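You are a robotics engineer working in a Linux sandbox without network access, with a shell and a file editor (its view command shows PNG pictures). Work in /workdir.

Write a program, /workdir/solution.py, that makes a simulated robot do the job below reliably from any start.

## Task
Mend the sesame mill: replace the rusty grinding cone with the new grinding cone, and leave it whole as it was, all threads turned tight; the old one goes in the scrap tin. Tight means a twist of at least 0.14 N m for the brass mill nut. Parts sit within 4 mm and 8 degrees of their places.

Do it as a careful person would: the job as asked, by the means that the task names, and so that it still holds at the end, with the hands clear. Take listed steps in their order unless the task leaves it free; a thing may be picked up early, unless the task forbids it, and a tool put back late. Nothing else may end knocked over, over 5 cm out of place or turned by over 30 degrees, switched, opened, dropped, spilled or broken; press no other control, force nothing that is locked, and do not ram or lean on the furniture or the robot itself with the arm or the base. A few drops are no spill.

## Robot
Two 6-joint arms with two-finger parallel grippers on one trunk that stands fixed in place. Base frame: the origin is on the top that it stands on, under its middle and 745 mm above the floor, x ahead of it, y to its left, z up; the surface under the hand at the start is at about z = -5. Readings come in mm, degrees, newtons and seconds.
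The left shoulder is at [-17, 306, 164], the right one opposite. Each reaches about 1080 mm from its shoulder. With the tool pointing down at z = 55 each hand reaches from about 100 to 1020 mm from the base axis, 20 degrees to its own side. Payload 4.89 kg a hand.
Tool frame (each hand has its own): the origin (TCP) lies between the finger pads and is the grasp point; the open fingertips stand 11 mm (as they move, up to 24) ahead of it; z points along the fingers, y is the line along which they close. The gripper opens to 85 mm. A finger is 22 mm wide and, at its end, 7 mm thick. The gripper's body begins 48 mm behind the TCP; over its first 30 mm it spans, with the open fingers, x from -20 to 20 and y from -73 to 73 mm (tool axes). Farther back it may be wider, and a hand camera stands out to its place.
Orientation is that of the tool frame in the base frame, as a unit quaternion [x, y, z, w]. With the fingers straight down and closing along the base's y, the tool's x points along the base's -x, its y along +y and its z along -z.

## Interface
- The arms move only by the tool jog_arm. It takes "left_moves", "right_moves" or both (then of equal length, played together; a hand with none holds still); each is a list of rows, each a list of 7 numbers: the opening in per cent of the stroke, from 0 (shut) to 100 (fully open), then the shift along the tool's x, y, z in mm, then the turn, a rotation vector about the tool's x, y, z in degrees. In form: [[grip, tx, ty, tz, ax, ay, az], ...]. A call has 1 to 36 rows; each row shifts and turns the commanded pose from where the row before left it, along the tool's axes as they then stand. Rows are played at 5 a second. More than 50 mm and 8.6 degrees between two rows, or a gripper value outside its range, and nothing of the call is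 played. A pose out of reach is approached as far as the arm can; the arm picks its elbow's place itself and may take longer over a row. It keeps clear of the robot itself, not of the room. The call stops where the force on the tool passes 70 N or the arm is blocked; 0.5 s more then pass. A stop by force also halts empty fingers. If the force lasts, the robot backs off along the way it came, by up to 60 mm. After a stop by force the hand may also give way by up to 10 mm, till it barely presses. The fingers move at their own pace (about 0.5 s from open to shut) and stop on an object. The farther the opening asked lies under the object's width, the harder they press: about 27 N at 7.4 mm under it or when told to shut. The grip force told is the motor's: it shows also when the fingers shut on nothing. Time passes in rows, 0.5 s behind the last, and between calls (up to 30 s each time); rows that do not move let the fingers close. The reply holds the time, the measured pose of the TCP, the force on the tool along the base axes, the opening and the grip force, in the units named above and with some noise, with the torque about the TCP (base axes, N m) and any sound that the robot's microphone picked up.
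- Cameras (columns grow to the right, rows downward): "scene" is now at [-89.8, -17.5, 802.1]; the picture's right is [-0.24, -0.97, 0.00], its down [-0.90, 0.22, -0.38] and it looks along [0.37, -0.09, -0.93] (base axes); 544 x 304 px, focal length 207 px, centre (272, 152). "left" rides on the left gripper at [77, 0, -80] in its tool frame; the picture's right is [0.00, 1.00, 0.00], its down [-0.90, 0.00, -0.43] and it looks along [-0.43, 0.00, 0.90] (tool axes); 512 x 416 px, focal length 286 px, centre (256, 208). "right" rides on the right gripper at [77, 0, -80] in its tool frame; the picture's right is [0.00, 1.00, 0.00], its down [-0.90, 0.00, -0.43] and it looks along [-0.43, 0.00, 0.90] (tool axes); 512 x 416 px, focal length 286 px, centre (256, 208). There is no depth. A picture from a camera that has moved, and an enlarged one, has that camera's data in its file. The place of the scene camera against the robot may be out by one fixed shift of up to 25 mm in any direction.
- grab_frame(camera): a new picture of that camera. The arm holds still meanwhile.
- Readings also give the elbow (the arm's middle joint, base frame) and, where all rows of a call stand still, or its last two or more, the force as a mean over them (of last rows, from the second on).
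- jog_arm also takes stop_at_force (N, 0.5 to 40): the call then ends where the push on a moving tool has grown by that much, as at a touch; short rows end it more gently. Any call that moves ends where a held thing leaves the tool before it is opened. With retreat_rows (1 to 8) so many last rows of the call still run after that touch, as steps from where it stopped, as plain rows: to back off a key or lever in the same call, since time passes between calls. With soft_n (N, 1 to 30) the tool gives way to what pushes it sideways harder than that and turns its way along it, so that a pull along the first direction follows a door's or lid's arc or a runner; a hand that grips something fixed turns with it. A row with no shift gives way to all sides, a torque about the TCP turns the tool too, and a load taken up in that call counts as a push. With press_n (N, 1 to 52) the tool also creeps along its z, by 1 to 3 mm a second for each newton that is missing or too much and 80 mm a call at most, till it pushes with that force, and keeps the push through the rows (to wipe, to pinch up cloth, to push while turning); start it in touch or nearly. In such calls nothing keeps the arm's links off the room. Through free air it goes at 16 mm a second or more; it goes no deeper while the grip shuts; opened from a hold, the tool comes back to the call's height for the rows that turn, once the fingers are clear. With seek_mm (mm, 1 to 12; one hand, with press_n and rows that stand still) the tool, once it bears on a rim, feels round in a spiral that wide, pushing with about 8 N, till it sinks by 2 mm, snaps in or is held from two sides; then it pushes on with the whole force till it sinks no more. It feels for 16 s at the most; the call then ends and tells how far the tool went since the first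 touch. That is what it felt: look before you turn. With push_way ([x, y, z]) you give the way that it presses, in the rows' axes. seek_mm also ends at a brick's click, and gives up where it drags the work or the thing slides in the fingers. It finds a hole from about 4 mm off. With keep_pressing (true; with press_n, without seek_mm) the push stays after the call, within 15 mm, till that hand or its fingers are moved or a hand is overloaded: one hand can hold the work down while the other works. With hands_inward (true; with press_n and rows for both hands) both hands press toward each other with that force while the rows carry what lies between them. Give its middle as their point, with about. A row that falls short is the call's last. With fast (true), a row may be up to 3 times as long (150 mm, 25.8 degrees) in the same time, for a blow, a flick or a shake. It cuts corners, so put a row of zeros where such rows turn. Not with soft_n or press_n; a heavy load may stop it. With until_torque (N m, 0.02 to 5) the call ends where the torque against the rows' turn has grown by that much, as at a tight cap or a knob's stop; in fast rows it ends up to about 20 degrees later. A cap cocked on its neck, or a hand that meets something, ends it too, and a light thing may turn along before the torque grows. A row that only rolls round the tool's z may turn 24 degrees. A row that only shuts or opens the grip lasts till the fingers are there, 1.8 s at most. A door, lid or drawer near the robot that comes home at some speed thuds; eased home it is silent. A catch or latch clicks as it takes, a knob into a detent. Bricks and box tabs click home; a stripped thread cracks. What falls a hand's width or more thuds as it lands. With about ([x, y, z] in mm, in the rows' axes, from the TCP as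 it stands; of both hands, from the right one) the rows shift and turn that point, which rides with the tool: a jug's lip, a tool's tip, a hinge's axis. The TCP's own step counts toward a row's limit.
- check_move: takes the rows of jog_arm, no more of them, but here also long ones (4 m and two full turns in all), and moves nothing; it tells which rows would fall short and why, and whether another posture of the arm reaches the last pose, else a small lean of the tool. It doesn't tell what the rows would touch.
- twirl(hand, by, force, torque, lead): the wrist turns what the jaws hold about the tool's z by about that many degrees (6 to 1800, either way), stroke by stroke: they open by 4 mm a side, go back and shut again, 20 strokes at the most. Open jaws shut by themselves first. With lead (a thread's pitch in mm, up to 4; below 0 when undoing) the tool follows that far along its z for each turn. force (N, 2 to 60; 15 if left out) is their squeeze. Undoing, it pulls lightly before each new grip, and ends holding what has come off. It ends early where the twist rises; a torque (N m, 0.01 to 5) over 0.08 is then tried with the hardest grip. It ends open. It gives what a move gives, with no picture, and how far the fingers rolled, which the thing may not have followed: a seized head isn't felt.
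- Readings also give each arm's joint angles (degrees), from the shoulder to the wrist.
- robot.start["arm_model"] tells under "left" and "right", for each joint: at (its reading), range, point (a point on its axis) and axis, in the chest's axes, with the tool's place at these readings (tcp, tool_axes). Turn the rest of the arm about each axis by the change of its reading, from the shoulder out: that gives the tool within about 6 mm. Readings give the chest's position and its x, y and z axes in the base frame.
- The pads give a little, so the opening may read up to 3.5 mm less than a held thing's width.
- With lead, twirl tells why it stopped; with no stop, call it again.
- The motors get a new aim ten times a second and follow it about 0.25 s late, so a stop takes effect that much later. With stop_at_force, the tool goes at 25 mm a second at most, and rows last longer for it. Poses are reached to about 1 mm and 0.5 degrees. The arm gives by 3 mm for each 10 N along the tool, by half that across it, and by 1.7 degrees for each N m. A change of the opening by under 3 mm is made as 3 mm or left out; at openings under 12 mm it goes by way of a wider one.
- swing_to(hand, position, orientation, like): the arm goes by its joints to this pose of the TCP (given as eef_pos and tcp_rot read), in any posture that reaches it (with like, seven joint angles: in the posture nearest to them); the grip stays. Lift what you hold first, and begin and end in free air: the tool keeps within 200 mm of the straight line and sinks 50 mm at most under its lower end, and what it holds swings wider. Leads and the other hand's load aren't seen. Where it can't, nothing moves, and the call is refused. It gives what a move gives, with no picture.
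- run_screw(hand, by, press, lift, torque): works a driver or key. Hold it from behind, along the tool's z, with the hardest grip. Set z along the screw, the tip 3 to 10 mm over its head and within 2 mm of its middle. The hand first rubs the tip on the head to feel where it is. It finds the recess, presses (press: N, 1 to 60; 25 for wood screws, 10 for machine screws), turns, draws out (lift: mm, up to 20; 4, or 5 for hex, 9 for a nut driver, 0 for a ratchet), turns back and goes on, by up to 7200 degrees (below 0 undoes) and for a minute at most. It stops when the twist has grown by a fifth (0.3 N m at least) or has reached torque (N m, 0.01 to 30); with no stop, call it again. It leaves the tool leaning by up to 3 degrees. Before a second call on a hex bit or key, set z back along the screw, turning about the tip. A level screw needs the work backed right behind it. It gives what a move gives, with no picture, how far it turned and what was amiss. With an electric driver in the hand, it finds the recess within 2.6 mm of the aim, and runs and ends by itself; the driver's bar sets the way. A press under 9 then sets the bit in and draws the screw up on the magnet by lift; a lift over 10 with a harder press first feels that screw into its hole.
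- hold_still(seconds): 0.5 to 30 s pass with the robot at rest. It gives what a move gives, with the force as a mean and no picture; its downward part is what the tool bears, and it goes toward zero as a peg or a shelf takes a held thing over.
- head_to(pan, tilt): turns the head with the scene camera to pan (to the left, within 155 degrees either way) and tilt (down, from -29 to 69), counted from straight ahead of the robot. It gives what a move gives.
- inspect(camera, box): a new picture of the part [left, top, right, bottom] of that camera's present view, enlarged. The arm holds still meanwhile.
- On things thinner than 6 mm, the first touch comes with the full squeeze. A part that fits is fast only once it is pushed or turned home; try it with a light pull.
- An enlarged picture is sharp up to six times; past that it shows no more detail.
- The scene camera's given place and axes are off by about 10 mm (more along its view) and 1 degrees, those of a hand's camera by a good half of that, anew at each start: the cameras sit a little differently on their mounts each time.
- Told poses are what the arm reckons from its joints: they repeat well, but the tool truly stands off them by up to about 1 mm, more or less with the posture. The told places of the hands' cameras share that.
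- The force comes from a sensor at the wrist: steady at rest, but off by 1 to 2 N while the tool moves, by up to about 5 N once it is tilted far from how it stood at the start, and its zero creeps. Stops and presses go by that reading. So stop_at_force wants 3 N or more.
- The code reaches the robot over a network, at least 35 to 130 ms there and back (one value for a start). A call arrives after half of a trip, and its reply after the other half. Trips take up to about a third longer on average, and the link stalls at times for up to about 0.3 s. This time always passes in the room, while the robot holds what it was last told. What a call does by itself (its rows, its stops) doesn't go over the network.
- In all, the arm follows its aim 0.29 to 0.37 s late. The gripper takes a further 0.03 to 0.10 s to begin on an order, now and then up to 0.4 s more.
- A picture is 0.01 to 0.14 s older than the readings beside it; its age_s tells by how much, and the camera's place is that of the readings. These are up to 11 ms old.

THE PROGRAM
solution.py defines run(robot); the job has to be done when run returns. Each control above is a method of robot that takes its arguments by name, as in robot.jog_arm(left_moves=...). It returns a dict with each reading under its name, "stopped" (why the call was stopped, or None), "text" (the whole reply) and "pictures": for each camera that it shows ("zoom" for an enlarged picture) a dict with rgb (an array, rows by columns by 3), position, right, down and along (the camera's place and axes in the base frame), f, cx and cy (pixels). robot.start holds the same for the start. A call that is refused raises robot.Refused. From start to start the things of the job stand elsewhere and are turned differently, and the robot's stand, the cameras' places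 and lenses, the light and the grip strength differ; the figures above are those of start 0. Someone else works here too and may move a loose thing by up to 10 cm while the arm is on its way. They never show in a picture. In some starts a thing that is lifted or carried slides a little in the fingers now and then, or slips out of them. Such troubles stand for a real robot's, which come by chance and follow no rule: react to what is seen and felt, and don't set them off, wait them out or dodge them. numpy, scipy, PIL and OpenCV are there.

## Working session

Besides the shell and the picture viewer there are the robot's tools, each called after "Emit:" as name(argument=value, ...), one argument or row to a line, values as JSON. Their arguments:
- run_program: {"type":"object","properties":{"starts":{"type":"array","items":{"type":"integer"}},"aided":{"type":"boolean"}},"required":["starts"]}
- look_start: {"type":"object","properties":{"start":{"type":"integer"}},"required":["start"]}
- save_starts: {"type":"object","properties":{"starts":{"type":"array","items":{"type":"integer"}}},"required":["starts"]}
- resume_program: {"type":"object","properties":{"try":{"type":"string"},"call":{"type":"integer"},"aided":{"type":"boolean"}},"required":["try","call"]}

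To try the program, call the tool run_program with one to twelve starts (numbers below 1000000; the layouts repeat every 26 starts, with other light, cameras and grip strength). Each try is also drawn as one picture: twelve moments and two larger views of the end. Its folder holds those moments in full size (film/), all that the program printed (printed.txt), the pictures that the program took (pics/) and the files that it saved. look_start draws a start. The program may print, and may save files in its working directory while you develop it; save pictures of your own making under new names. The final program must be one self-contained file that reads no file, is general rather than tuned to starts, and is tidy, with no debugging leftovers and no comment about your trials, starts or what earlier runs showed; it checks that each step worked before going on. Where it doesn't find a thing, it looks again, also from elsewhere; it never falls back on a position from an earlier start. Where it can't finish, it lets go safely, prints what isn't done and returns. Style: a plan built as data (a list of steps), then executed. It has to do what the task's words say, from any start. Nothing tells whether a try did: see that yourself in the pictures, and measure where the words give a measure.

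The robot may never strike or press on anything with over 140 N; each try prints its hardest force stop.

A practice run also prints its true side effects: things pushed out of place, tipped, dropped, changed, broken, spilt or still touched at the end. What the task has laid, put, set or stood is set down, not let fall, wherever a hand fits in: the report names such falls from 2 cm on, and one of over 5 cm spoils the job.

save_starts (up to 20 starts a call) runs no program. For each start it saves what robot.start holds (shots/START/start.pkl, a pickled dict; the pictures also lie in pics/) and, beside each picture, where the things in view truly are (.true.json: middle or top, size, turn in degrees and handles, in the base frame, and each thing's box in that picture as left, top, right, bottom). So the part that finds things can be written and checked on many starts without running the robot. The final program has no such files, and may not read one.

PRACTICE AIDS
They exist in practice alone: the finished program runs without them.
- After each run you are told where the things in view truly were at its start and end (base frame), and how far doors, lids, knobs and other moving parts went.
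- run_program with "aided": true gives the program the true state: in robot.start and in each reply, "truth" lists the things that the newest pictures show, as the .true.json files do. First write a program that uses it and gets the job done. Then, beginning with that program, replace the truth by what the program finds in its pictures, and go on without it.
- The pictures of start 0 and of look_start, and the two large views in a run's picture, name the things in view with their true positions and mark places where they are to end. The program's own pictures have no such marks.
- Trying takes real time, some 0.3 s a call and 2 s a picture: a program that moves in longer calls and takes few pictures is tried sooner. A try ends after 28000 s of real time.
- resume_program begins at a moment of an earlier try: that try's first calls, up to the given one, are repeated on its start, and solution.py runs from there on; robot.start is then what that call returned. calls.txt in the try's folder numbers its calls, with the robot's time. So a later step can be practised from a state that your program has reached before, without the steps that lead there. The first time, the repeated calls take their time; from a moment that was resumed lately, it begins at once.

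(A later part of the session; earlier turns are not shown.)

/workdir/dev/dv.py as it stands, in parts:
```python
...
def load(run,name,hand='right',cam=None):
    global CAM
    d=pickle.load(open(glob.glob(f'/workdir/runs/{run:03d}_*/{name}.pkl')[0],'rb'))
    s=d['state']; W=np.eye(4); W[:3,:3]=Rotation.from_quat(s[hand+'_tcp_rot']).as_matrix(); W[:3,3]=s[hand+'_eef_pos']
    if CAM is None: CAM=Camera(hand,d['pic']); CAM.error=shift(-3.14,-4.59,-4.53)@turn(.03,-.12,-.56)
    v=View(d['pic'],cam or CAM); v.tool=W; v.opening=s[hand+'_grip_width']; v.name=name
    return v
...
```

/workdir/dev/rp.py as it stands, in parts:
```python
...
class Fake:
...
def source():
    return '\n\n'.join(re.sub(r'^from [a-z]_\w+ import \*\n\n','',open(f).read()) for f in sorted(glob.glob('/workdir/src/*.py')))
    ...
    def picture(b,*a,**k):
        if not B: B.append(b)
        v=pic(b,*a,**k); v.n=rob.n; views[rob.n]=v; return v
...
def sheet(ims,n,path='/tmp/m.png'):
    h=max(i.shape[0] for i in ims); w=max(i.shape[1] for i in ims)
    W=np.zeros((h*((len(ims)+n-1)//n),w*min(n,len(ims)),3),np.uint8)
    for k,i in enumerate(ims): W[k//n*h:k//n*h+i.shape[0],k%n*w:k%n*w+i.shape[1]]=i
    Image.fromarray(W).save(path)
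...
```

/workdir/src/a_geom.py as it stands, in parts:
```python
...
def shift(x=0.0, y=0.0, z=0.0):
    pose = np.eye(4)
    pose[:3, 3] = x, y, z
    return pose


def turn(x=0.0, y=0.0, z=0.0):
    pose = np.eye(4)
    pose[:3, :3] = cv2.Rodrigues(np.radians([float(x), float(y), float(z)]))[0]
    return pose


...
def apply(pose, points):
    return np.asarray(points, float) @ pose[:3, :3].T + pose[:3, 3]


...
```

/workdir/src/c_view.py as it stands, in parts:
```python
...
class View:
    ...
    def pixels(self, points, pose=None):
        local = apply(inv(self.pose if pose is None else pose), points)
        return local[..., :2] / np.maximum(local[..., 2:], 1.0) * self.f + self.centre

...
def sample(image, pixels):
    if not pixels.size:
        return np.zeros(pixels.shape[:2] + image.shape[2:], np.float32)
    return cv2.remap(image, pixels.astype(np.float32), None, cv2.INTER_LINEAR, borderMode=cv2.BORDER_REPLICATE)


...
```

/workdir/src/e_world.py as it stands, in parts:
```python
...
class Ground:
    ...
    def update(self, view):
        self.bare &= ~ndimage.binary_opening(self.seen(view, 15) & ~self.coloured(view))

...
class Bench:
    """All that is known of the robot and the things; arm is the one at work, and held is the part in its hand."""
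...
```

```bash
cd /workdir && cat src/h_steps.py; cat build.py dev/trace.py
```

```text
from g_look import *

# ---------------------------------------------------------------- where parts go


class Aside:
    """Bare table near the mill."""

    name = 'on the table'

    @staticmethod
    def goals(bench, part):
        ground, arm = bench.ground, bench.arm
        edge = signed_distance(~ground.bare)
        gap = np.min([thing.distance(ground.points + 15 * UP) for thing in bench.standing(but=part)], axis=0)
        room = np.where((edge > 20) & (gap > 30), np.minimum(edge + 20, gap), -np.inf)
        spots = ground.points[::3, ::3][room[::3, ::3] > 0]
        spots = spots[norm(spots - bench.mill.pose[:3, 3]) < 550]
        if not len(spots):
            raise Setback(f'there is no room on the table for the {part.name}')
        stances = np.c_[spots + 25 * UP, np.zeros((len(spots), 3))]
        cost = (norm(spots - bench.mill.pose[:3, 3]) + 300 * crowding(bench, arm, stances, bench.obstacles(part), False)[1]
                + sum(3 * np.maximum(330 - norm((spots - side.shoulder)[:, :2]), 0) for side in (arm, bench.idle)))
        options = []
        for yaw in range(0, 360, 30):
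            length = np.linspace(0, part.kind.shape.corners[:, 0].max() - 15, 5)
            least = look_up(room, spots[:, None] + np.outer(length, turn(z=yaw)[:3, 0])).min(1)
            total = cost + 6 * np.maximum(100 - least, 0)
            options.append((total.min(), shift(*spots[total.argmin()]) @ turn(z=yaw)))
        return [pose for total, pose in options if total <= min(option[0] for option in options) + 60]

    @staticmethod
    def recheck(bench, part, goal):
        bench.ground.update(bench.picture(bench.arm.camera))
        return goal if look_up(bench.ground.bare, apply(goal, 0.9 * part.kind.shape.points)).mean() > 0.9 else None

    @staticmethod
    def entry(part):
        return 0.0

    @staticmethod
    def holds(bench, part):
        return not bench.on_spindle(part.pose)


class InTin:
    """The floor of the scrap tin."""

    name = 'in the scrap tin'

    @staticmethod
    def goals(bench, part):
        return [bench.tin.pose @ shift(x, y, TIN_FLOOR) @ turn(z=yaw)
                for x, y, yaw in product((-12, 12), (-5, 5), range(0, 360, 30))]

    @staticmethod
    def recheck(bench, part, goal):
        return follow_up(bench, bench.tin, goal)

    @staticmethod
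    def entry(part):
        return 0.0

    @staticmethod
    def holds(bench, part):
        return bench.in_tin(part.middle)


class OnMill:
    """The part's seat on the spindle."""

    name = 'on the mill'

    @staticmethod
    def goals(bench, part):
        seat = bench.seat(part) @ shift(z=NUT_TRAVEL if part is bench.nut else 0)
        return [seat @ turn(z=yaw) for yaw in range(0, 360, part.kind.symmetry)]

    @staticmethod
    def recheck(bench, part, goal):
        goal = follow_up(bench, bench.mill, goal)
        if goal is not None and part is bench.crank:
            square = inv(goal) @ bench.things['new cone'].pose @ shift(z=100)
            goal = goal @ shift(*square[:2, 3]) @ turn(z=wrap(yaw_of(square), 90))
        return goal

    @staticmethod
    def entry(part):
        return part.kind.entry

    @staticmethod
    def holds(bench, part):
        offset = inv(bench.seat(part)) @ part.pose
        return (norm(offset[:2, 3]) < 3 and -3 < offset[2, 3] < 3 + (NUT_TRAVEL if part is bench.nut else 0)
                and tilt_of(offset) < 7.5)


def follow_up(bench, thing, goal):
    """The goal as it has moved with the thing that it belongs to, or None if that has gone far."""
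    before = thing.pose
    if not confirm(bench, thing):
        find(bench, thing)
        return None
    return thing.pose @ inv(before) @ goal if apart(before, thing.pose) < 20 else None


# ---------------------------------------------------------------- handling

HOVER = 55.0
GUARD = 10.0


def keep_hold(bench):
    part = bench.held
    if bench.arm.width < 10:
        bench.held, part.pose = None, None
        raise Setback(f'the {part.name} has slipped out of the fingers')
    part.pose = bench.arm.pose @ bench.hold


def measure_hold(bench):
    """Looks how the part lies in the fingers, where it may have slid or swung."""
    keep_hold(bench)
    part, tool = bench.held, bench.arm.pose
    pivot = tool @ shift(z=18)
    poses = [pivot @ turn(y=swing) @ inv(pivot) @ part.pose for swing in (0, -4, 4, -8, 8, -14, 14, -20, 20)]
    view = bench.close_up(bench.arm.camera, part, poses[:3], 8)
    pose, score = match(view, part.kind.shape, poses, 6, (5, 1, 5, 0.5, 5, 0.5), tool)
    if score > SEEN:
        bench.hold, part.pose = inv(bench.arm.pose) @ pose, pose


def choose_grasp(bench, part, goals):
    arm = bench.arm
    arm.opening = part.kind.width + 18
    cost, index = min((rate(bench, arm, [part.pose @ grasp, goal @ grasp], part), index)
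                      for index, grasp in enumerate(part.kind.grasps) for goal in goals)
    if cost == np.inf:
        raise Setback(f'there is no room for the hand at the {part.name}')
    return part.kind.grasps[index]


def reach_for(bench, part, goals):
    """Finds a part, measures it from close by and brings the open fingers round it."""
    arm, measured = bench.arm, False
    for _ in range(6):
        if part.pose is None:
            find(bench, part)
        tool = part.pose @ choose_grasp(bench, part, goals)
        threaded = part is bench.nut and bench.on_spindle(part.pose)
        if threaded:
            tool = facing(arm, tool[:3, 3], 0, (0, 0, arm.stance(arm.aim)[5]))
        travel(bench, tool @ shift(z=-HOVER), all_round(arm, tool[:3, 3]) if threaded else [tool])
        if measured:
            arm.glide(tool @ shift(z=-22))
            if arm.glide(tool, stop_at_force=GUARD) and apart(arm.pose, tool) > 2:
                raise Setback(f'the fingers met something at the {part.name}')
            return
        before = part.middle
        if not confirm(bench, part):
            part.pose = None
        measured = part.pose is not None and norm(part.middle - before) < 15
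    raise Setback(f'the {part.name} could not be measured')


def take(bench, part, goals):
    arm = bench.arm
    reach_for(bench, part, goals)
    mounted = bench.on_spindle(part.pose)
    if mounted and part is bench.nut:
        unscrew(bench)
    bench.hold = inv(arm.pose) @ part.pose
    bench.hold[1, 3] = 0
    arm.grip(0)
    if not -4 < arm.width - part.kind.width < 2:
        raise Setback(f'the fingers did not close on the {part.name} as they should')
    bench.held = part
    clear = bench.ground.level + (SPINDLE_TOP + 20 if mounted else 45)
    arm.glide(shift(z=clear - part.pose[2, 3]) @ arm.aim, 60)
    keep_hold(bench)


def lower(bench, tool, entry):
    """Lowers the held part towards the tool's pose, giving way to side forces, till it bears on something.

    Tells how far above that pose it stays.
    """
    arm = bench.arm
    arm.settle(shift(z=entry + 4) @ tool, 0.3 if entry else 1.5)
    free = arm.feel()[0]
    heights = [*np.linspace(entry - 4, 3, int(entry / 25) + 2)] if entry > 10 else []
    for height in heights + [-1.5, -3, -5]:
        for _ in range(4):
            goal = shift(z=height) @ tool
            stopped = arm.glide(goal, 25 if apart(arm.aim, goal) > 12 else 8, stop_at_force=GUARD)
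            push = arm.feel()[0] - free
            keep_hold(bench)
            if entry and norm(push[:2]) > max(2.5, push[2]):
                tool = shift(*0.15 * push[:2]) @ tool
            elif push[2] > 2:
                return (arm.pose - tool)[2, 3]
            if not stopped:
                break
        else:
            break
    return (arm.pose - tool)[2, 3]


def let_go(bench):
    arm, part = bench.arm, bench.held
    part.pose = arm.pose @ bench.hold
    arm.grip(arm.width + 16)
    bench.held = None
    arm.glide(arm.aim @ shift(z=-HOVER))


def put(bench, part, place):
    arm, entry = bench.arm, place.entry(part)
    for _ in range(8):
        measure_hold(bench)
        goal = cheapest(place.goals(bench, part), lambda pose: rate(bench, arm, [pose @ inv(bench.hold)]),
                        f'set the {part.name} down')
        above = shift(z=SPINDLE_TOP + 20 - goal[2, 3] + bench.ground.level if entry else 45)
        travel(bench, above @ goal @ inv(bench.hold), [goal @ inv(bench.hold)])
        measure_hold(bench)
        goal = place.recheck(bench, part, goal)
        if goal is None:
            continue
        tool = goal @ inv(bench.hold)
        arm.glide(above @ tool)
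        height = lower(bench, tool, entry)
        if entry and abs(height - entry) < 3:
            arm.jog([arm.aim] * 10, press_n=6, seek_mm=3)
            height = (arm.pose - tool)[2, 3]
        if abs(height) < 2.5:
            return let_go(bench)
        arm.glide(above @ tool, 60)
    raise Setback(f'the {part.name} would not go {place.name}')


def move_part(bench, name, place):
    part = bench.things[name]
    if bench.held is not part:
        if part.pose is None:
            find(bench, part)
        take(bench, part, place.goals(bench, part))
    put(bench, part, place)
    if not confirm(bench, part):
        part.pose = None
    if part.pose is None or not place.holds(bench, part):
        raise Setback(f'the {name} is not seen {place.name}')


# ---------------------------------------------------------------- the nut's thread

PITCH = 1.25
SWING = 155.0
TIGHT = 0.22


def wind_back(bench, roll, squeeze):
    """Opens, turns the wrist to that roll and takes the nut again; gives force and torque as felt while open."""
    arm, nut = bench.arm, bench.nut
    arm.grip(NUT.width + 11)
    arm.roll(roll - arm.stance(arm.aim)[5])
    arm.settle(facing(arm, nut.pose[:3, 3] + NUT.grasps[0][:3, 3], 0, (0, 0, roll)), 0.6)
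    unloaded = arm.feel()
    arm.grip(squeeze)
    return unloaded


def nut_rise(bench):
    return (bench.nut.pose - bench.seat(bench.nut))[2, 3]


def note_rise(bench, rise):
    bench.nut.pose = bench.seat(bench.nut) @ shift(z=np.clip(rise, 0, NUT_TRAVEL))


def comes_off(arm, unloaded):
    for _ in range(2):
        arm.glide(shift(z=2) @ arm.aim, rest=3)
        if unloaded[2] - arm.reading('force')[2] > 2.5:
            return False
    return True


def unscrew(bench):
    """Turns the nut back, stroke by stroke, till a light pull lifts it."""
    arm = bench.arm
    note_rise(bench, nut_rise(bench))
    for _ in range(12):
        force, _ = wind_back(bench, SWING, 0 if nut_rise(bench) < 1 else NUT.width - 4.5)
        hold = inv(arm.pose) @ bench.nut.pose
        if abs(arm.width - NUT.width) > 4 or arm.roll(-2 * SWING, lead=PITCH):
            raise Setback('the nut could not be turned')
        note_rise(bench, nut_rise(bench) + PITCH * SWING / 180)
        if comes_off(arm, force):
            bench.nut.pose = arm.pose @ hold
            return
    raise Setback('the nut does not come off its thread')


def tighten(bench):
    """Runs the nut down, slowly near its seat, and turns it on till the wrist measures a tight twist."""
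    arm, nut = bench.arm, bench.nut
    reach_for(bench, nut, [nut.pose])
    note_rise(bench, nut_rise(bench))
    twist = 0.0
    for _ in range(14):
        near = nut_rise(bench) < 2.0
        _, torque = wind_back(bench, -SWING, 0 if near else NUT.width - 4.5)
        stopped = arm.roll(2 * SWING - 15, 6 if near else 22, PITCH, until_torque=0.1)
        note_rise(bench, nut_rise(bench) - PITCH * (arm.stance(arm.pose)[5] + SWING) / 360)
        twist = arm.feel()[1][2] - torque[2]
        for _ in range(15 if stopped or twist > 0.07 else 0):
            if twist < TIGHT and arm.stance(arm.aim)[5] < SWING:
                arm.roll(4)
                twist = arm.feel()[1][2] - torque[2]
        if twist >= TIGHT:
            break
    arm.grip(NUT.width + 16)
    arm.glide(shift(z=HOVER) @ arm.aim)
    if twist < TIGHT or not confirm(bench, nut) or apart(nut.pose, bench.seat(nut)) > 2.5:
        raise Setback('the nut is not tight on its seat')
    print(f'The nut is tight: {twist:.2f} N m.')


def recover(bench):
    """After a setback: frees the fingers of whatever they do not carry, and backs the hand away."""
    arm = bench.arm
    if bench.held and arm.width < 10:
        bench.held.pose, bench.held = None, None
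    if not bench.held and arm.opening < arm.width - 2:
        arm.grip(arm.width + 16)
    if arm.aim[2, 3] < 350:
        arm.glide(shift(z=HOVER) @ arm.aim, 60)


def withdraw(bench):
    travel(bench, shift(z=100) @ bench.arm.aim)


# ---------------------------------------------------------------- the plan

PLAN = [
    ('find the mill, the scrap tin and the new cone', survey),
    ('measure the mill', take_bearings),
    ('unscrew the nut and lay it aside', move_part, 'nut', Aside),
    ('lift off the crank and lay it aside', move_part, 'crank', Aside),
    ('put the rusty cone in the scrap tin', move_part, 'rusty cone', InTin),
    ('fit the new cone', move_part, 'new cone', OnMill),
    ('fit the crank', move_part, 'crank', OnMill),
    ('set the nut on the spindle', move_part, 'nut', OnMill),
    ('turn the nut tight', tighten),
    ('take the hand away', withdraw),
]
ATTEMPTS = 3


def run(robot):
    bench = Bench(robot)
    for number, (title, action, *arguments) in enumerate(PLAN):
        for _ in range(ATTEMPTS):
            try:
                action(bench, *arguments)
                print(f'Done: {title}.')
                break
            except Setback as setback:
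                print(f'Setback: {setback}.')
                recover(bench)
        else:
            print('Not done: ' + '; '.join(step[0] for step in PLAN[number:]) + '.')
            return
import glob, re, sys
parts=[]
for f in sorted(glob.glob('/workdir/src/*.py')):
    s=open(f).read()
    s=re.sub(r'^from [a-z]_\w+ import \*\n\n','',s)
    parts.append(s.strip('\n'))
out='\n\n\n'.join(parts)+'\n'
if 'final' not in sys.argv: out+=open('/workdir/dev/trace.py').read()
for extra in sys.argv[1:]:
    if extra.endswith('.py'): out+=open(extra).read()
open('/workdir/solution.py','w').write(out)
compile(out,'solution.py','exec'); print(out.count('\n'),'lines')


# ---- development only: logging
import pickle as _pk, time as _time, traceback as _tb, zlib as _zl
_LOG = []; np.set_printoptions(suppress=True)
def _f(p):
    if p is None: return 'None'
    return '(%.2f %.2f %.2f y%.1f t%.1f)' % (*p[:3, 3], yaw_of(p), tilt_of(p))
def _fmt(x):
    if isinstance(x, np.ndarray) and x.shape == (4, 4): return _f(x)
    if isinstance(x, (tuple, list)): return '[' + ', '.join(_fmt(y) for y in x[:3]) + (' ..%d' % len(x) if len(x) > 3 else '') + ']' if len(x) <= 3 else '[%s ..%d]' % (_fmt(x[0]), len(x))
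    if isinstance(x, (float, np.floating)): return '%.2f' % x
    if isinstance(x, np.ndarray): return str(x.round(1).tolist())[:60]
    if hasattr(x, 'name'): return x.name
    if isinstance(x, (Bench, View, Shape, Balls)): return '.'
    return str(x)
def _say(s): _LOG.append(s); _OUT.write(s + '\n'); _OUT.flush()
def _trace(name, enter=False):
    fn = globals().get(name)
    if fn is None: return
    def w(*a, **k):
        if enter: _say('> %s(%s)' % (name, ', '.join(_fmt(x) for x in a[1:])))
        r = fn(*a, **k)
        extra = ''
        if name == 'measure_hold': extra = ' hold %s rv %s' % (a[0].hold[:3, 3].round(2), (np.degrees(a[0].hold[:2, 2])).round(2))
        if name == 'calibrate': e = a[0].arm.camera.error; extra = ' err %s %s mill %s' % (e[:3, 3].round(2), rotvec(e).round(2), _f(a[0].mill.pose))
        if not enter or r is not None or extra: _say('  %s(%s) = %s%s' % (name, ', '.join(_fmt(x) for x in a[1:]), _fmt(r), extra))
        return r
    globals()[name] = w
for _n in ('measure', 'match', 'spot', 'measure_hold', 'lower', 'choose_grasp', 'comes_off', 'calibrate'): _trace(_n)
for _n in ('find', 'confirm', 'travel', 'take', 'put', 'reach_for', 'unscrew', 'tighten', 'let_go', 'recover', 'stand_up'): _trace(_n, True)
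_print = print
def print(*a):
    if not str(a[0]).startswith('Done'): _print(*[str(x)[:90] if str(x).startswith('Not done') else x for x in a])
    _say('## ' + ' '.join(map(str, a)))
class _Spy:
    def __init__(s, r): s.r = r; s.Refused = r.Refused; s.start = r.start; s.rec = [('start', {}, s.pack(r.start))]; s.n = 0; s.tr = {}
    def pack(s, rep):
        rep = dict(rep); rep['pictures'] = {k: {**p, 'rgb': cv2.imencode('.png', np.asarray(p['rgb']))[1]} for k, p in rep.get('pictures', {}).items()}; return rep
    def __getattr__(s, name):
        def call(**k):
            s.n += 1
            try: rep = getattr(s.r, name)(**k)
            except s.Refused as e:
                s.rec.append((name, k, str(e))); _say('     #%d %s REFUSED %s' % (s.n, name, e)); raise
            s.rec.append((name, k, s.pack(rep)))
            h = 'left' if 'left_moves' in k or 'left' in (k.get('camera'), k.get('hand')) else 'right'
            rows = k.get(h + '_moves'); o = {a: b for a, b in k.items() if not a.endswith('_moves')}
            note = [l for l in rep['text'].split('\n') if l and not l.startswith(('left_', 'right_', 'time', 'chest', 'head', 'left joints', 'right joints', 'truth', 'hardest', 'stops so')) and name not in ('grab_frame', 'inspect') or 'heard' in l]
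            if 'time' not in rep: _say('     #%d %s %s %s' % (s.n, name, o, note or ''))
            else: _say('     #%d t%.1f %s %s %s %s F%s M%s w%s f%s r%s %s %s' % (s.n, rep['time'], name[:4], h[0] + str(len(rows)) + ' g%.0f' % rows[0][0] if rows else '', o or '', rep.get(h + '_eef_pos'), rep.get(h + '_force'), rep.get(h + '_moment'), rep.get(h + '_grip_width'), rep.get(h + '_finger_force'), rep.get(h + '_joint angles', [0])[-1], 'STOP ' + rep['stopped'] if rep.get('stopped') else '', note or ''))
            t = rep.get('truth')
            for x in (t['things'] if isinstance(t, dict) else t or []):
                d = (x.get('centre', x.get('top')), x.get('yaw'), x.get('tilt'))
                key = x['name'], 'centre' in x, str(x.get('size'))
                if s.tr.get(key) != d: s.tr[key] = d; _say('          TRUE %s %s' % (x['name'], d))
            return rep
        return call
_run = run
def run(robot):
    global _OUT
    _OUT = open('log.txt', 'w'); spy = _Spy(robot); t0 = _time.process_time()
    try: _run(spy)
    except Exception: print(_tb.format_exc())
    finally:
        _pk.dump(spy.rec, open('rec.pkl', 'wb')); print('calls', spy.n, 'cpu %.0f' % (_time.process_time() - t0))
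```

```bash
cd /workdir && cat /tmp/lay.py; python /tmp/lay.py 2>&1 | head -60; cat dev/rp.py dev/lg.sh dev/ed.py; cat /tmp/mm.py
```

```text
import pickle, json, os, numpy as np
for s in sorted(int(x) for x in os.listdir('shots')):
    st=pickle.load(open(f'shots/{s}/start.pkl','rb'))
    T={}
    for c in ('scene','left','right'):
        try: T.update({t['name']:t for t in json.load(open(f'shots/{s}/pics/000_{c}.true.json'))['things']})
        except Exception as e: pass
    def f(n):
        if n not in T: return '-'
        t=T[n]; c=t.get('centre',t.get('top')); return f"({c[0]:.0f},{c[1]:.0f},{t['yaw']:.0f})"+(f"T{t['tilt']}" if t.get('tilt',0)>10 else '')
    print(s, 'mill',f('sesame mill'),'cone',f('new grinding cone'),'tin',f('scrap tin'),'lf',f('sesame mill leaflet'),'cr',f('shed crock'),'L',np.round(st['left_eef_pos']).astype(int).tolist(),round(st['left_joint angles'][0]),'R',np.round(st['right_eef_pos']).astype(int).tolist(),round(st['right_joint angles'][0]), [n for n in T if n not in('sesame mill','new grinding cone','scrap tin','sesame mill leaflet','shed crock','mill crank','brass mill nut','rusty grinding cone')])
st=pickle.load(open('shots/2/start.pkl','rb'))
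print({k:v for k,v in st.items() if k not in('pictures','text')})
0 mill (238,-258,89) cone (17,-183,-70) tin (290,25,53) lf - cr - L [556, -78, 368] 34 R [224, -317, 459] -12 []
1 mill (243,110,-32) cone (273,-101,35) tin (25,-173,-93) lf (486,325,-93) cr - L [528, 305, 369] -2 R [451, -148, 426] 18 []
2 mill (159,80,-110) cone (292,-113,59) tin (73,-162,-119) lf (480,145,-94) cr (554,-545,-91) L [481, 288, 442] 0 R [585, -228, 370] 6 []
3 mill (180,-116,131) cone (158,108,-138) tin (234,286,78) lf - cr - L [462, 110, 406] 22 R [493, -267, 450] 2 []
4 mill (278,78,-74) cone (272,-105,-3) tin (61,-162,-103) lf (485,443,-78) cr - L [559, 233, 379] 6 R [443, -172, 438] 16 []
5 mill (206,41,-72) cone (351,-100,-176) tin (132,-185,-102) lf (450,271,-94) cr (557,-576,-87) L [546, 128, 346] 17 R [568, -368, 358] -9 []
6 mill (187,80,-163) cone (309,-111,102) tin (120,-186,-53) lf (454,200,-104) cr - L [502, 252, 427] 4 R [461, -119, 418] 22 []
7 mill (206,224,-145) cone (191,-120,10) tin (48,-158,-64) lf (444,242,-95) cr - L [514, 282, 355] 0 R [468, 80, 356] 39 []
8 mill (211,135,-117) cone (307,-50,75) tin (209,-226,-80) lf (547,276,-90) cr - L [468, 309, 388] -3 R [466, -92, 393] 24 []
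9 mill (234,130,-107) cone (256,-69,142) tin (122,-147,-113) lf (479,391,-82) cr - L [442, 346, 442] -9 R [463, -107, 369] 23 []
10 mill (160,127,-115) cone (312,-80,105) tin (82,-166,-66) lf (424,219,-83) cr - L [486, 378, 399] -13 R [380, -74, 421] 31 []
11 mill (209,183,-55) cone (275,-48,-98) tin (89,-185,-108) lf (486,365,-93) cr - L [412, 461, 424] -29 R [475, -2, 390] 32 []
12 mill (178,148,-64) cone (-2,-108,-102) tin (301,-125,-100) lf (485,365,-111) cr - L [512, 447, 430] -21 R [560, -12, 362] 27 []
13 mill (183,64,-67) cone (145,-153,37) tin (7,-191,-66) lf (437,222,-85) cr (509,-538,-87) L [370, 119, 454] 26 R [529, -289, 383] 0 []
14 mill (244,197,-142) cone (181,-67,144) tin (19,-154,-80) lf (500,195,-92) cr - L [410, 463, 353] -29 R [386, 39, 384] 41 []
15 mill (220,219,-74) cone (193,-51,108) tin (94,-205,-73) lf - cr - L [229, 314, 454] -10 R [386, 48, 362] 42 []
16 mill (169,-155,134) cone (189,32,143) tin (309,270,87) lf - cr - L [472, 52, 411] 28 R [451, -485, 433] -29 []
17 mill (243,58,-56) cone (99,-76,113)T99 tin (152,-196,-107) lf (492,246,-81) cr - L [414, 642, 400] -51 R [388, 20, 439] 39 []
18 mill (221,100,-42) cone (230,-133,147) tin (188,-275,-79) lf (539,247,-95) cr (538,-539,-93) L [502, 252, 372] 4 R [551, -264, 346] 2 []
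19 mill (197,173,-107) cone (367,-109,111) tin (78,-154,-68) lf (458,269,-73) cr - L [406, 387, 450] -17 R [388, 21, 382] 39 []
20 mill (203,141,-73) cone (272,-17,125) tin (150,-84,-91) lf (446,400,-99) cr - L [428, 363, 451] -12 R [559, -53, 372] 24 []
21 mill (184,54,-136) cone (220,-111,106) tin (85,-220,-113) lf (485,359,-97) cr (557,-460,-91) L [442, 173, 422] 16 R [508, -239, 375] 6 []
22 mill (146,156,-72) cone (100,-195,-120) tin (180,-67,-25) lf (391,354,-98) cr - L [458, 548, 369] -37 R [388, 26, 431] 40 []
23 mill (185,116,-156) cone (204,-74,-92) tin (79,-206,-118) lf (504,324,-103) cr - L [447, 340, 421] -8 R [467, -84, 352] 25 []
24 mill (200,24,-99) cone (353,-165,79) tin (54,-221,-80) lf - cr (572,-458,-87) L [473, 39, 409] 29 R [465, -314, 444] -4 []
25 mill (176,100,-154) cone (313,-91,-122) tin (163,-219,-86) lf (504,274,-91) cr (599,-419,-85) L [429, 204, 446] 12 R [575, -189, 356] 10 []
26 mill (168,1456,-91) cone (389,1381,110) tin (117,1172,-127) lf - cr (598,828,-90) L [462, 632, 439] -45 R [387, 29, 332] 40 ['seeder cover', 'bean seeder leaflet', 'seeder drum']
29 mill (180,-116,131) cone (158,108,-138) tin (234,286,78) lf - cr - L [542, 142, 361] 16 R [498, -259, 433] 4 []
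33 mill (206,224,-145) cone (191,-120,10) tin (48,-158,-64) lf (444,242,-95) cr - L [264, 285, 372] 0 R [384, 61, 392] 43 []
38 mill (178,148,-64) cone (-2,-108,-102) tin (301,-125,-100) lf (485,366,-111) cr - L [476, 425, 382] -20 R [473, -35, 436] 29 []
39 mill (183,64,-67) cone (145,-153,37) tin (7,-191,-66) lf (437,222,-85) cr (509,-538,-87) L [530, 184, 373] 12 R [481, -288, 390] 0 []
40 mill (244,197,-142) cone (181,-67,144) tin (19,-154,-80) lf (500,195,-92) cr - L [505, 601, 400] -38 R [474, 15, 391] 34 []
41 mill (220,219,-74) cone (193,-51,108) tin (94,-205,-73) lf (510,402,-85) cr - L [220, 320, 402] -13 R [386, 44, 370] 41 []
42 mill (169,-155,134) cone (189,32,143) tin (309,270,87) lf - cr - L [472, 48, 424] 28 R [514, -515, 401] -29 []
43 mill (197,133,-41) cone (90,-28,-87)T99 tin (150,-190,-107) lf (450,253,-94) cr - L [418, 454, 457] -27 R [386, 46, 350] 41 []
46 mill (203,141,-73) cone (272,-17,125) tin (150,-84,-91) lf (446,400,-99) cr - L [589, 468, 388] -20 R [474, -33, 445] 30 []
48 mill (146,156,-72) cone (100,-195,-120) tin (180,-67,-25) lf (391,354,-98) cr - L [425, 485, 387] -31 R [471, 57, 407] 37 []
52 mill (238,-258,89) cone (17,-183,-70) tin (290,25,53) lf - cr - L [381, -75, 446] 44 R [239, -306, 401] -7 []
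64 mill (178,148,-64) cone (-2,-108,-102) tin (301,-125,-100) lf (485,366,-111) cr - L [440, 512, 391] -34 R [560, -26, 372] 26 []
69 mill (197,113,-30) cone (98,-64,130)T99 tin (150,-190,-107) lf (456,259,-95) cr - L [369, 548, 356] -46 R [384, 59, 412] 42 []
95 mill (159,195,-29) cone (141,77,-142) tin (150,-190,-107) lf (416,266,-105) cr (473,-462,-96) L [499, 170, 168] 14 R [513, -282, 434] 0 []
121 mill (270,96,-7) cone (165,-84,-60)T71 tin (150,-192,-107) lf (485,252,-88) cr - L [394, 587, 446] -48 R [384, 57, 411] 42 []
147 mill (248,49,-51) cone (103,-73,-107)T99 tin (150,-190,-107) lf (473,253,-87) cr - L [423, 647, 425] -50 R [382, 68, 403] 43 []
173 mill (197,140,-26) cone (138,60,-151) tin (150,-190,-107) lf (438,261,-99) cr - L [376, 530, 357] -43 R [469, 71, 410] 38 []
{'stopped': None, 'time': 0.0, 'left_eef_pos': [481.2, 288.1, 442.0], 'left_tcp_rot': [0.001, 1.0, 0.0, 0.0], 'left_force': [0.0, 0.0, 0.0], 'left_moment': [0.0, 0.0, 0.0], 'left_grip_width': 85.1, 'left_finger_force': 0.2, 'left_joint angles': [-0.3, -7.9, 0.0, 83.3, 75.3, 90.0, -0.4], 'left_elbow': [1.1, 413.0, 584.9], 'right_eef_pos': [585.4, -228.2, 370.3], 'right_tcp_rot': [0.0, 1.0, 0.0, 0.0], 'right_force': [0.0, 0.0, 0.0], 'right_moment': [0.0, 0.0, 0.0], 'right_grip_width': 85.1, 'right_finger_force': 0.0, 'right_joint angles': [6.2, 7.0, 0.0, 79.1, 86.1, 90.0, 6.2], 'right_elbow': [111.0, -407.0, 586.0], 'chest position': [-0.1, -0.2, 163.9], 'chest axes': [[1.0, -0.0002, 0.0], [0.0002, 1.0, 0.0], [0.0, 0.0, 1.0]], 'head pan, tilt': [7.6, 67.2], 'arm_model': {'left': {'at': [-0.31, -7.94, 0.0, 83.27, 75.32, 89.98, -0.36], 'range': [[-170.0, 170.0], [-95.0, 112.0], [0.0, 0.0], [2.0, 164.0], [-66.0, 273.0], [-170.0, 170.0], [-175.0, 175.0]], 'point': [[60.0, 420.0, 0.0], [60.7, 282.0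, 0.0], [60.7, 282.0, 0.0], [1.3, 412.7, 421.0], [380.5, 414.7, 520.3], [381.2, 287.7, 520.3], [481.2, 288.2, 420.3]], 'axis': [[0.0, 0.0, -1.0], [-0.0053, 1.0, 0.0], [0.0, 0.0, 0.0], [-0.0053, 1.0, 0.0], [0.0053, -1.0, 0.0], [1.0, 0.0053, 0.0], [0.0, 0.0004, 1.0]], 'slides': [False, False, False, False, False, False, False], 'tcp': [481.2, 288.1, 278.2], 'tool_axes': [[-1.0, 0.001, 0.0], [0.001, 1.0, -0.0004], [0.0, -0.0004, -1.0]]}, 'right': {'at': [6.21, 7.03, 0.0, 79.09, 86.13, 90.01, 6.22], 'range': [[-170.0, 170.0], [-95.0, 112.0], [0.0, 0.0], [2.0, 164.0], [-66.0, 273.0], [-170.0, 170.0], [-175.0, 175.0]], 'point': [[60.0, -420.0, 0.0], [45.1, -282.8, 0.0], [45.1, -282.8, 0.0], [110.9, -407.4, 421.8], [499.7, -365.1, 448.4], [486.0, -238.9, 448.4], [585.4, -228.0, 348.4]], 'axis': [[0.0, 0.0, 1.0], [-0.1082, 0.9941, 0.0], [0.0, 0.0, 0.0], [-0.1082, 0.9941, 0.0], [0.1082, -0.9941, 0.0], [-0.9941, -0.1082, -0.0002], [0.0002, -0.0001, -1.0]], 'slides': [False, False, False, False, False, False, False], 'tcp': [585.5, -228.1, 206.4], 'tool_axes': [[-1.0, 0.0002, -0.0002], [0.0002, 1.0, -0.0001], [0.0002, -0.0001, -1.0]]}}}
"""offline replay: ns, bench, ev = replay(run_dir, upto, current=False); ev lists (call no, view, shape, poses, args, result) of every match"""
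import sys, pickle, glob, os, cv2, numpy as np, re, io, contextlib
from PIL import Image
def rundir(r,s=None): return sorted(glob.glob(f'/workdir/runs/{int(r):03d}_start{"*" if s is None else s}'))[0]
def unpack(rep):
    rep=dict(rep); rep['pictures']={k:{**p,'rgb':cv2.imdecode(p['rgb'],1)} for k,p in rep['pictures'].items()}; return rep
class End(BaseException): pass
class Fake:
    class Refused(Exception): pass
    def __init__(s,rec,upto): s.rec=rec; s.n=0; s.upto=upto; s.start=unpack(rec[0][2])
    def __getattr__(s,name):
        def call(**k):
            if s.n>=min(s.upto,len(s.rec)-1): raise End()
            s.n+=1; nm,k0,rep=s.rec[s.n]
            if nm!=name: print('diverged at',s.n,nm,name); raise End()
            if isinstance(rep,str): raise s.Refused(rep)
            return unpack(rep)
        return call
def source():
    return '\n\n'.join(re.sub(r'^from [a-z]_\w+ import \*\n\n','',open(f).read()) for f in sorted(glob.glob('/workdir/src/*.py')))
def replay(d,upto=10**9,current=False):
    src=source() if current else open(d+'/solution.py').read().split('# ---- development only')[0]
    ns={'print':lambda *a:None}; exec(compile(src,'sol','exec'),ns); rob=Fake(pickle.load(open(d+'/rec.pkl','rb')),upto); ev=[]; views={}; B=[]
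    m=ns['match']
    def match(view,shape,poses,*a,**k):
        r=m(view,shape,poses,*a,**k); ev.append(dict(n=view.n,view=view,shape=shape,poses=poses,args=a,res=r,err=view.camera.error.copy())); return r
    ns['match']=match; pic=ns['Bench'].picture
    def picture(b,*a,**k):
        if not B: B.append(b)
        v=pic(b,*a,**k); v.n=rob.n; views[rob.n]=v; return v
    ns['Bench'].picture=picture
    try: ns['run'](rob)
    except End: pass
    ns['match']=m
    return ns,B[0],ev,views
def draw(view,items,k=1,text=''):
    im=cv2.resize(view.rgb,None,fx=k,fy=k,interpolation=cv2.INTER_CUBIC if k>1 else cv2.INTER_AREA)
    for j,(shape,pose) in enumerate(items):
        _,px,_=view.outline(shape,pose)
        for u,v in (px+.5)*k-.5: cv2.circle(im,(int(round(u)),int(round(v))),1,[(0,255,0),(255,0,255),(0,255,255),(255,0,0)][j%4],-1)
    cv2.putText(im,text,(5,15),0,.5,(255,0,0),1)
    return im
def drawev(e,k=1,tag=''):
    v=e['view']; old=v.camera.error; v.camera.error=e['err']; im=draw(v,[(e['shape'],e['res'][0])],k,f"{tag}#{e['n']} {e['res'][1]:.2f}"); v.camera.error=old; return im
def sheet(ims,n,path='/tmp/m.png'):
    h=max(i.shape[0] for i in ims); w=max(i.shape[1] for i in ims)
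    W=np.zeros((h*((len(ims)+n-1)//n),w*min(n,len(ims)),3),np.uint8)
    for k,i in enumerate(ims): W[k//n*h:k//n*h+i.shape[0],k%n*w:k%n*w+i.shape[1]]=i
    Image.fromarray(W).save(path)
if __name__=='__main__':
    mode=sys.argv[1]; d=rundir(sys.argv[2],sys.argv[3]); N=[int(x) for x in sys.argv[4:]]; k=1 if len(N)<=6 else .75
    if mode=='raw':
        rec=pickle.load(open(d+'/rec.pkl','rb')); ims=[]
        for n in N:
            im=cv2.resize(list(unpack(rec[n][2])['pictures'].values())[0]['rgb'],None,fx=k,fy=k,interpolation=cv2.INTER_AREA); cv2.putText(im,f'#{n}',(5,15),0,.5,(255,0,0),1); ims.append(im)
    else:
        ns,b,ev,views=replay(d,max(N),mode=='cur'); ims=[drawev(e,k) for e in ev if e['n'] in N]
    sheet(ims,3 if k==1 else 4)
#!/bin/bash
# lg.sh RUN START FROM-regex [lines]
sed -n "/$3/,\$p" /workdir/runs/$(printf %03d $1)_start$2/log.txt | grep -v "^  match\|^  confirm\|^> confirm\| inspect \|choose_grasp" | sed -E "s/measure\((\w+), ([a-z ]+), .*, ([0-9]+)\) =/measure \1 \2 r\3/; s/jog_ //; s/'stop_at_force': 10.0/S/; s/^ +/ /; s/(travel\(\([^)]*\)).*/\1/; s/; the commanded pose.*//; s/, /,/g" | cut -c1-${5:-170} | head -${4:-50}
def sub(f,a,b):
    f=[p for p in __import__('glob').glob('/workdir/src/*.py')+__import__('glob').glob('/workdir/dev/*.py') if p.split('/')[-1].startswith(f)][0]
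    s=open(f).read(); assert s.count(a)==1,(f,s.count(a),a); open(f,'w').write(s.replace(a,b))
import sys
from PIL import Image, ImageDraw
n=int(sys.argv[1]); fs=sys.argv[2:]
ims=[Image.open(f).convert('RGB') for f in fs]
w=max(i.width for i in ims); h=max(i.height for i in ims)
W=Image.new('RGB',(w*n,h*((len(fs)+n-1)//n)))
for k,im in enumerate(ims):
    ImageDraw.Draw(im).text((5,5),fs[k][-40:],fill=(255,0,0))
    W.paste(im,((k%n)*w,(k//n)*h))
W.save('/tmp/m.png')
```

View /workdir/start0/pics/000_scene.png

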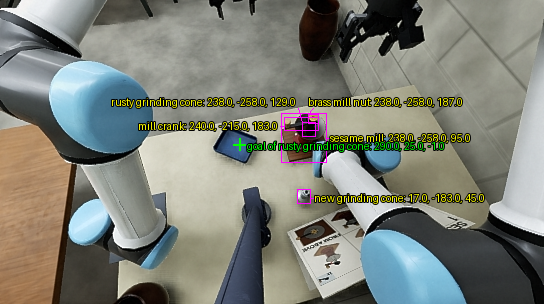

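```bash
cd /workdir && python /tmp/mm.py 3 $(for s in 1 2 3 5 7 10 13 14 16 17 22 95; do echo shots/$s/pics/000_scene.png; done); cat shots/13/pics/000_scene.true.json | head -c 2500
```

```text
{"time_s": 0.0, "things": [{"name": "sesame mill", "centre": [183.0, 64.0, 91.0], "size": [170.0, 150.0, 199.0], "yaw": -67.0, "tilt": 0, "foot_top_z": [-8.0, 191.0], "box": [243, 123, 291, 171]}, {"name": "new grinding cone", "centre": [145.0, -153.0, 42.0], "size": [49.0, 49.0, 100.0], "yaw": 37.0, "tilt": 0, "foot_top_z": [-8.0, 92.0], "box": [312, 153, 325, 167]}, {"name": "mill crank", "centre": [199.0, 24.0, 179.0], "size": [116.0, 32.0, 44.0], "yaw": -67.0, "tilt": 4, "foot_top_z": [153.0, 206.0], "box": [260, 120, 294, 139]}, {"name": "brass mill nut", "centre": [183.0, 64.0, 184.0], "size": [30.0, 30.0, 16.0], "yaw": -67.0, "tilt": 0, "foot_top_z": [176.0, 192.0], "box": [260, 126, 269, 135]}, {"name": "rusty grinding cone", "centre": [183.0, 64.0, 125.0], "size": [49.0, 49.0, 100.0], "yaw": -67.0, "tilt": 0, "foot_top_z": [75.0, 175.0], "box": [259, 136, 272, 146]}, {"name": "scrap tin", "top": [7.0, -191.0, -4.0], "size": [144.0, 114.0], "yaw": -66.0}, {"name": "sesame mill leaflet", "centre": [437.0, 222.0, 124.0], "size": [420.0, 193.0, 265.0], "yaw": -85.0, "tilt": 0, "foot_top_z": [-8.0, 257.0], "box": [171, 39, 288, 114]}, {"name": "shed crock", "centre": [509.0, -538.0, 68.0], "size": [140.0, 133.0, 152.0], "yaw": -87.0, "tilt": 0, "foot_top_z": [-8.0, 144.0], "box": [391, 66, 437, 106]}]}
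```

View /tmp/m.png

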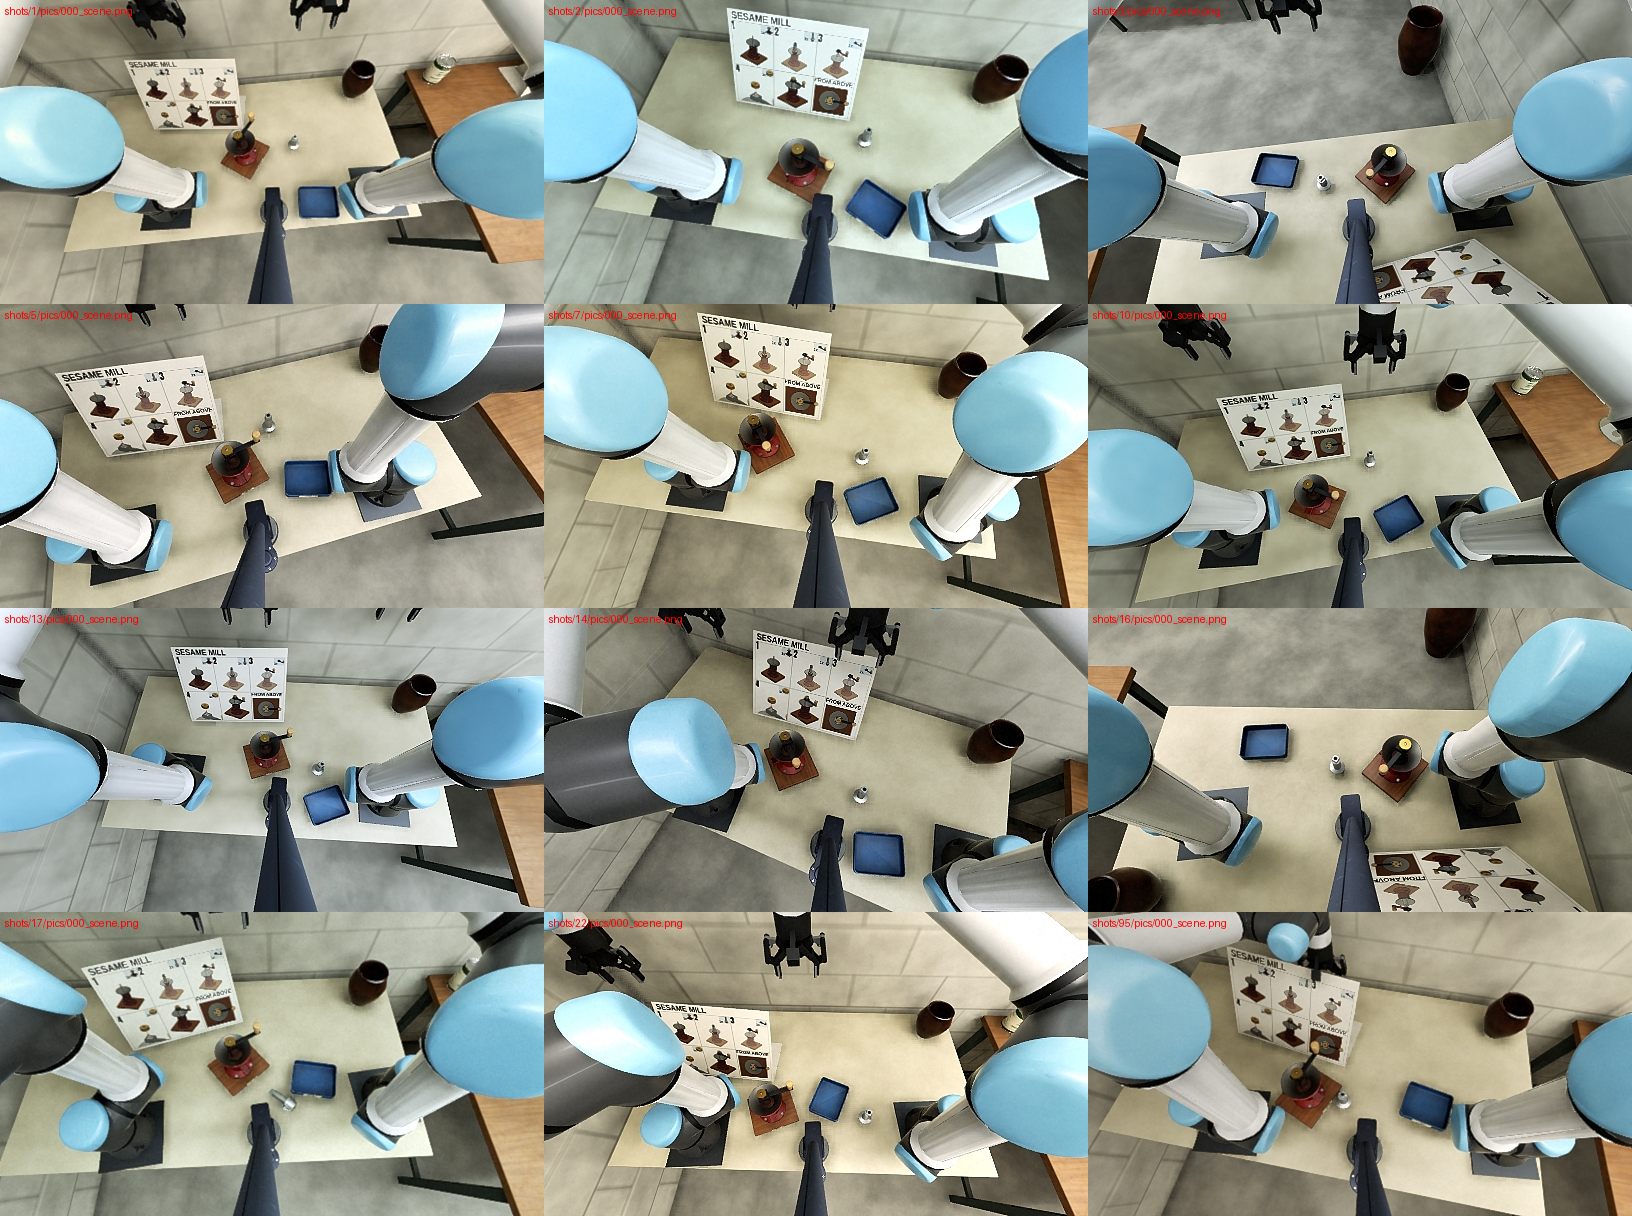

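```bash
cd /workdir && cat > dev/shot.py <<'E'
import sys, pickle, json, os, numpy as np
sys.path.insert(0,'/workdir/dev')
from rp import *
ns={}; exec(compile(source(),'sol','exec'),ns); globals().update({k:v for k,v in ns.items() if not k.startswith('__')})
STARTS=sorted(int(x) for x in os.listdir('/workdir/shots'))
def truth(s):
    T={}
    for c in ('scene','left','right'):
        try: T.update({t['name']:t for t in json.load(open(f'/workdir/shots/{s}/pics/000_{c}.true.json'))['things']})
        except Exception: pass
    return T
class Still:
    class Refused(Exception): pass
    def __init__(s,n): s.start=pickle.load(open(f'/workdir/shots/{n}/start.pkl','rb'))
    def grab_frame(s,camera): return s.start
    def inspect(s,camera,box):
        p=s.start['pictures'][camera]; l,t,r,b=box; h,w=p['rgb'].shape[:2]; k=min(w/(r-l),h/(b-t))
        M=np.array([[k,0,-(l-.5)*k-.5],[0,k,-(t-.5)*k-.5]]); rgb=cv2.warpAffine(np.asarray(p['rgb']),M,(round((r-l)*k),round((b-t)*k)),flags=cv2.INTER_CUBIC)
        return {'pictures':{'zoom':{**p,'rgb':rgb,'f':p['f']*k,'cx':(p['cx']-l)*k,'cy':(p['cy']-t)*k}}}
E
cat > /tmp/t.py <<'E'
import sys; sys.path.insert(0,'/workdir/dev')
from shot import *
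ims=[]
for s,c in ((13,'left'),(1,'left'),(2,'scene'),(13,'scene'),(10,'scene'),(9,'left')):
    r=Still(s); b=Bench(r); t=truth(s)['sesame mill leaflet']
    v=b.picture(b.head if c=='scene' else b.idle.camera)
    P=shift(*t['centre'][:2],t['foot_top_z'][0])@turn(z=t['yaw'])@shift(y=-95,z=2)@turn(x=62)
    u,w=np.meshgrid(np.arange(-260,260.),np.arange(340,-40.,-1))
    im=sample(v.rgb,v.pixels(apply(P,np.dstack([u,w,0*u]))))
    cv2.rectangle(im,(50,43),(470,340),(0,255,0),1); ims.append(im)
sheet(ims,3)
E
python /tmp/t.py
```

```text
(no output)
```

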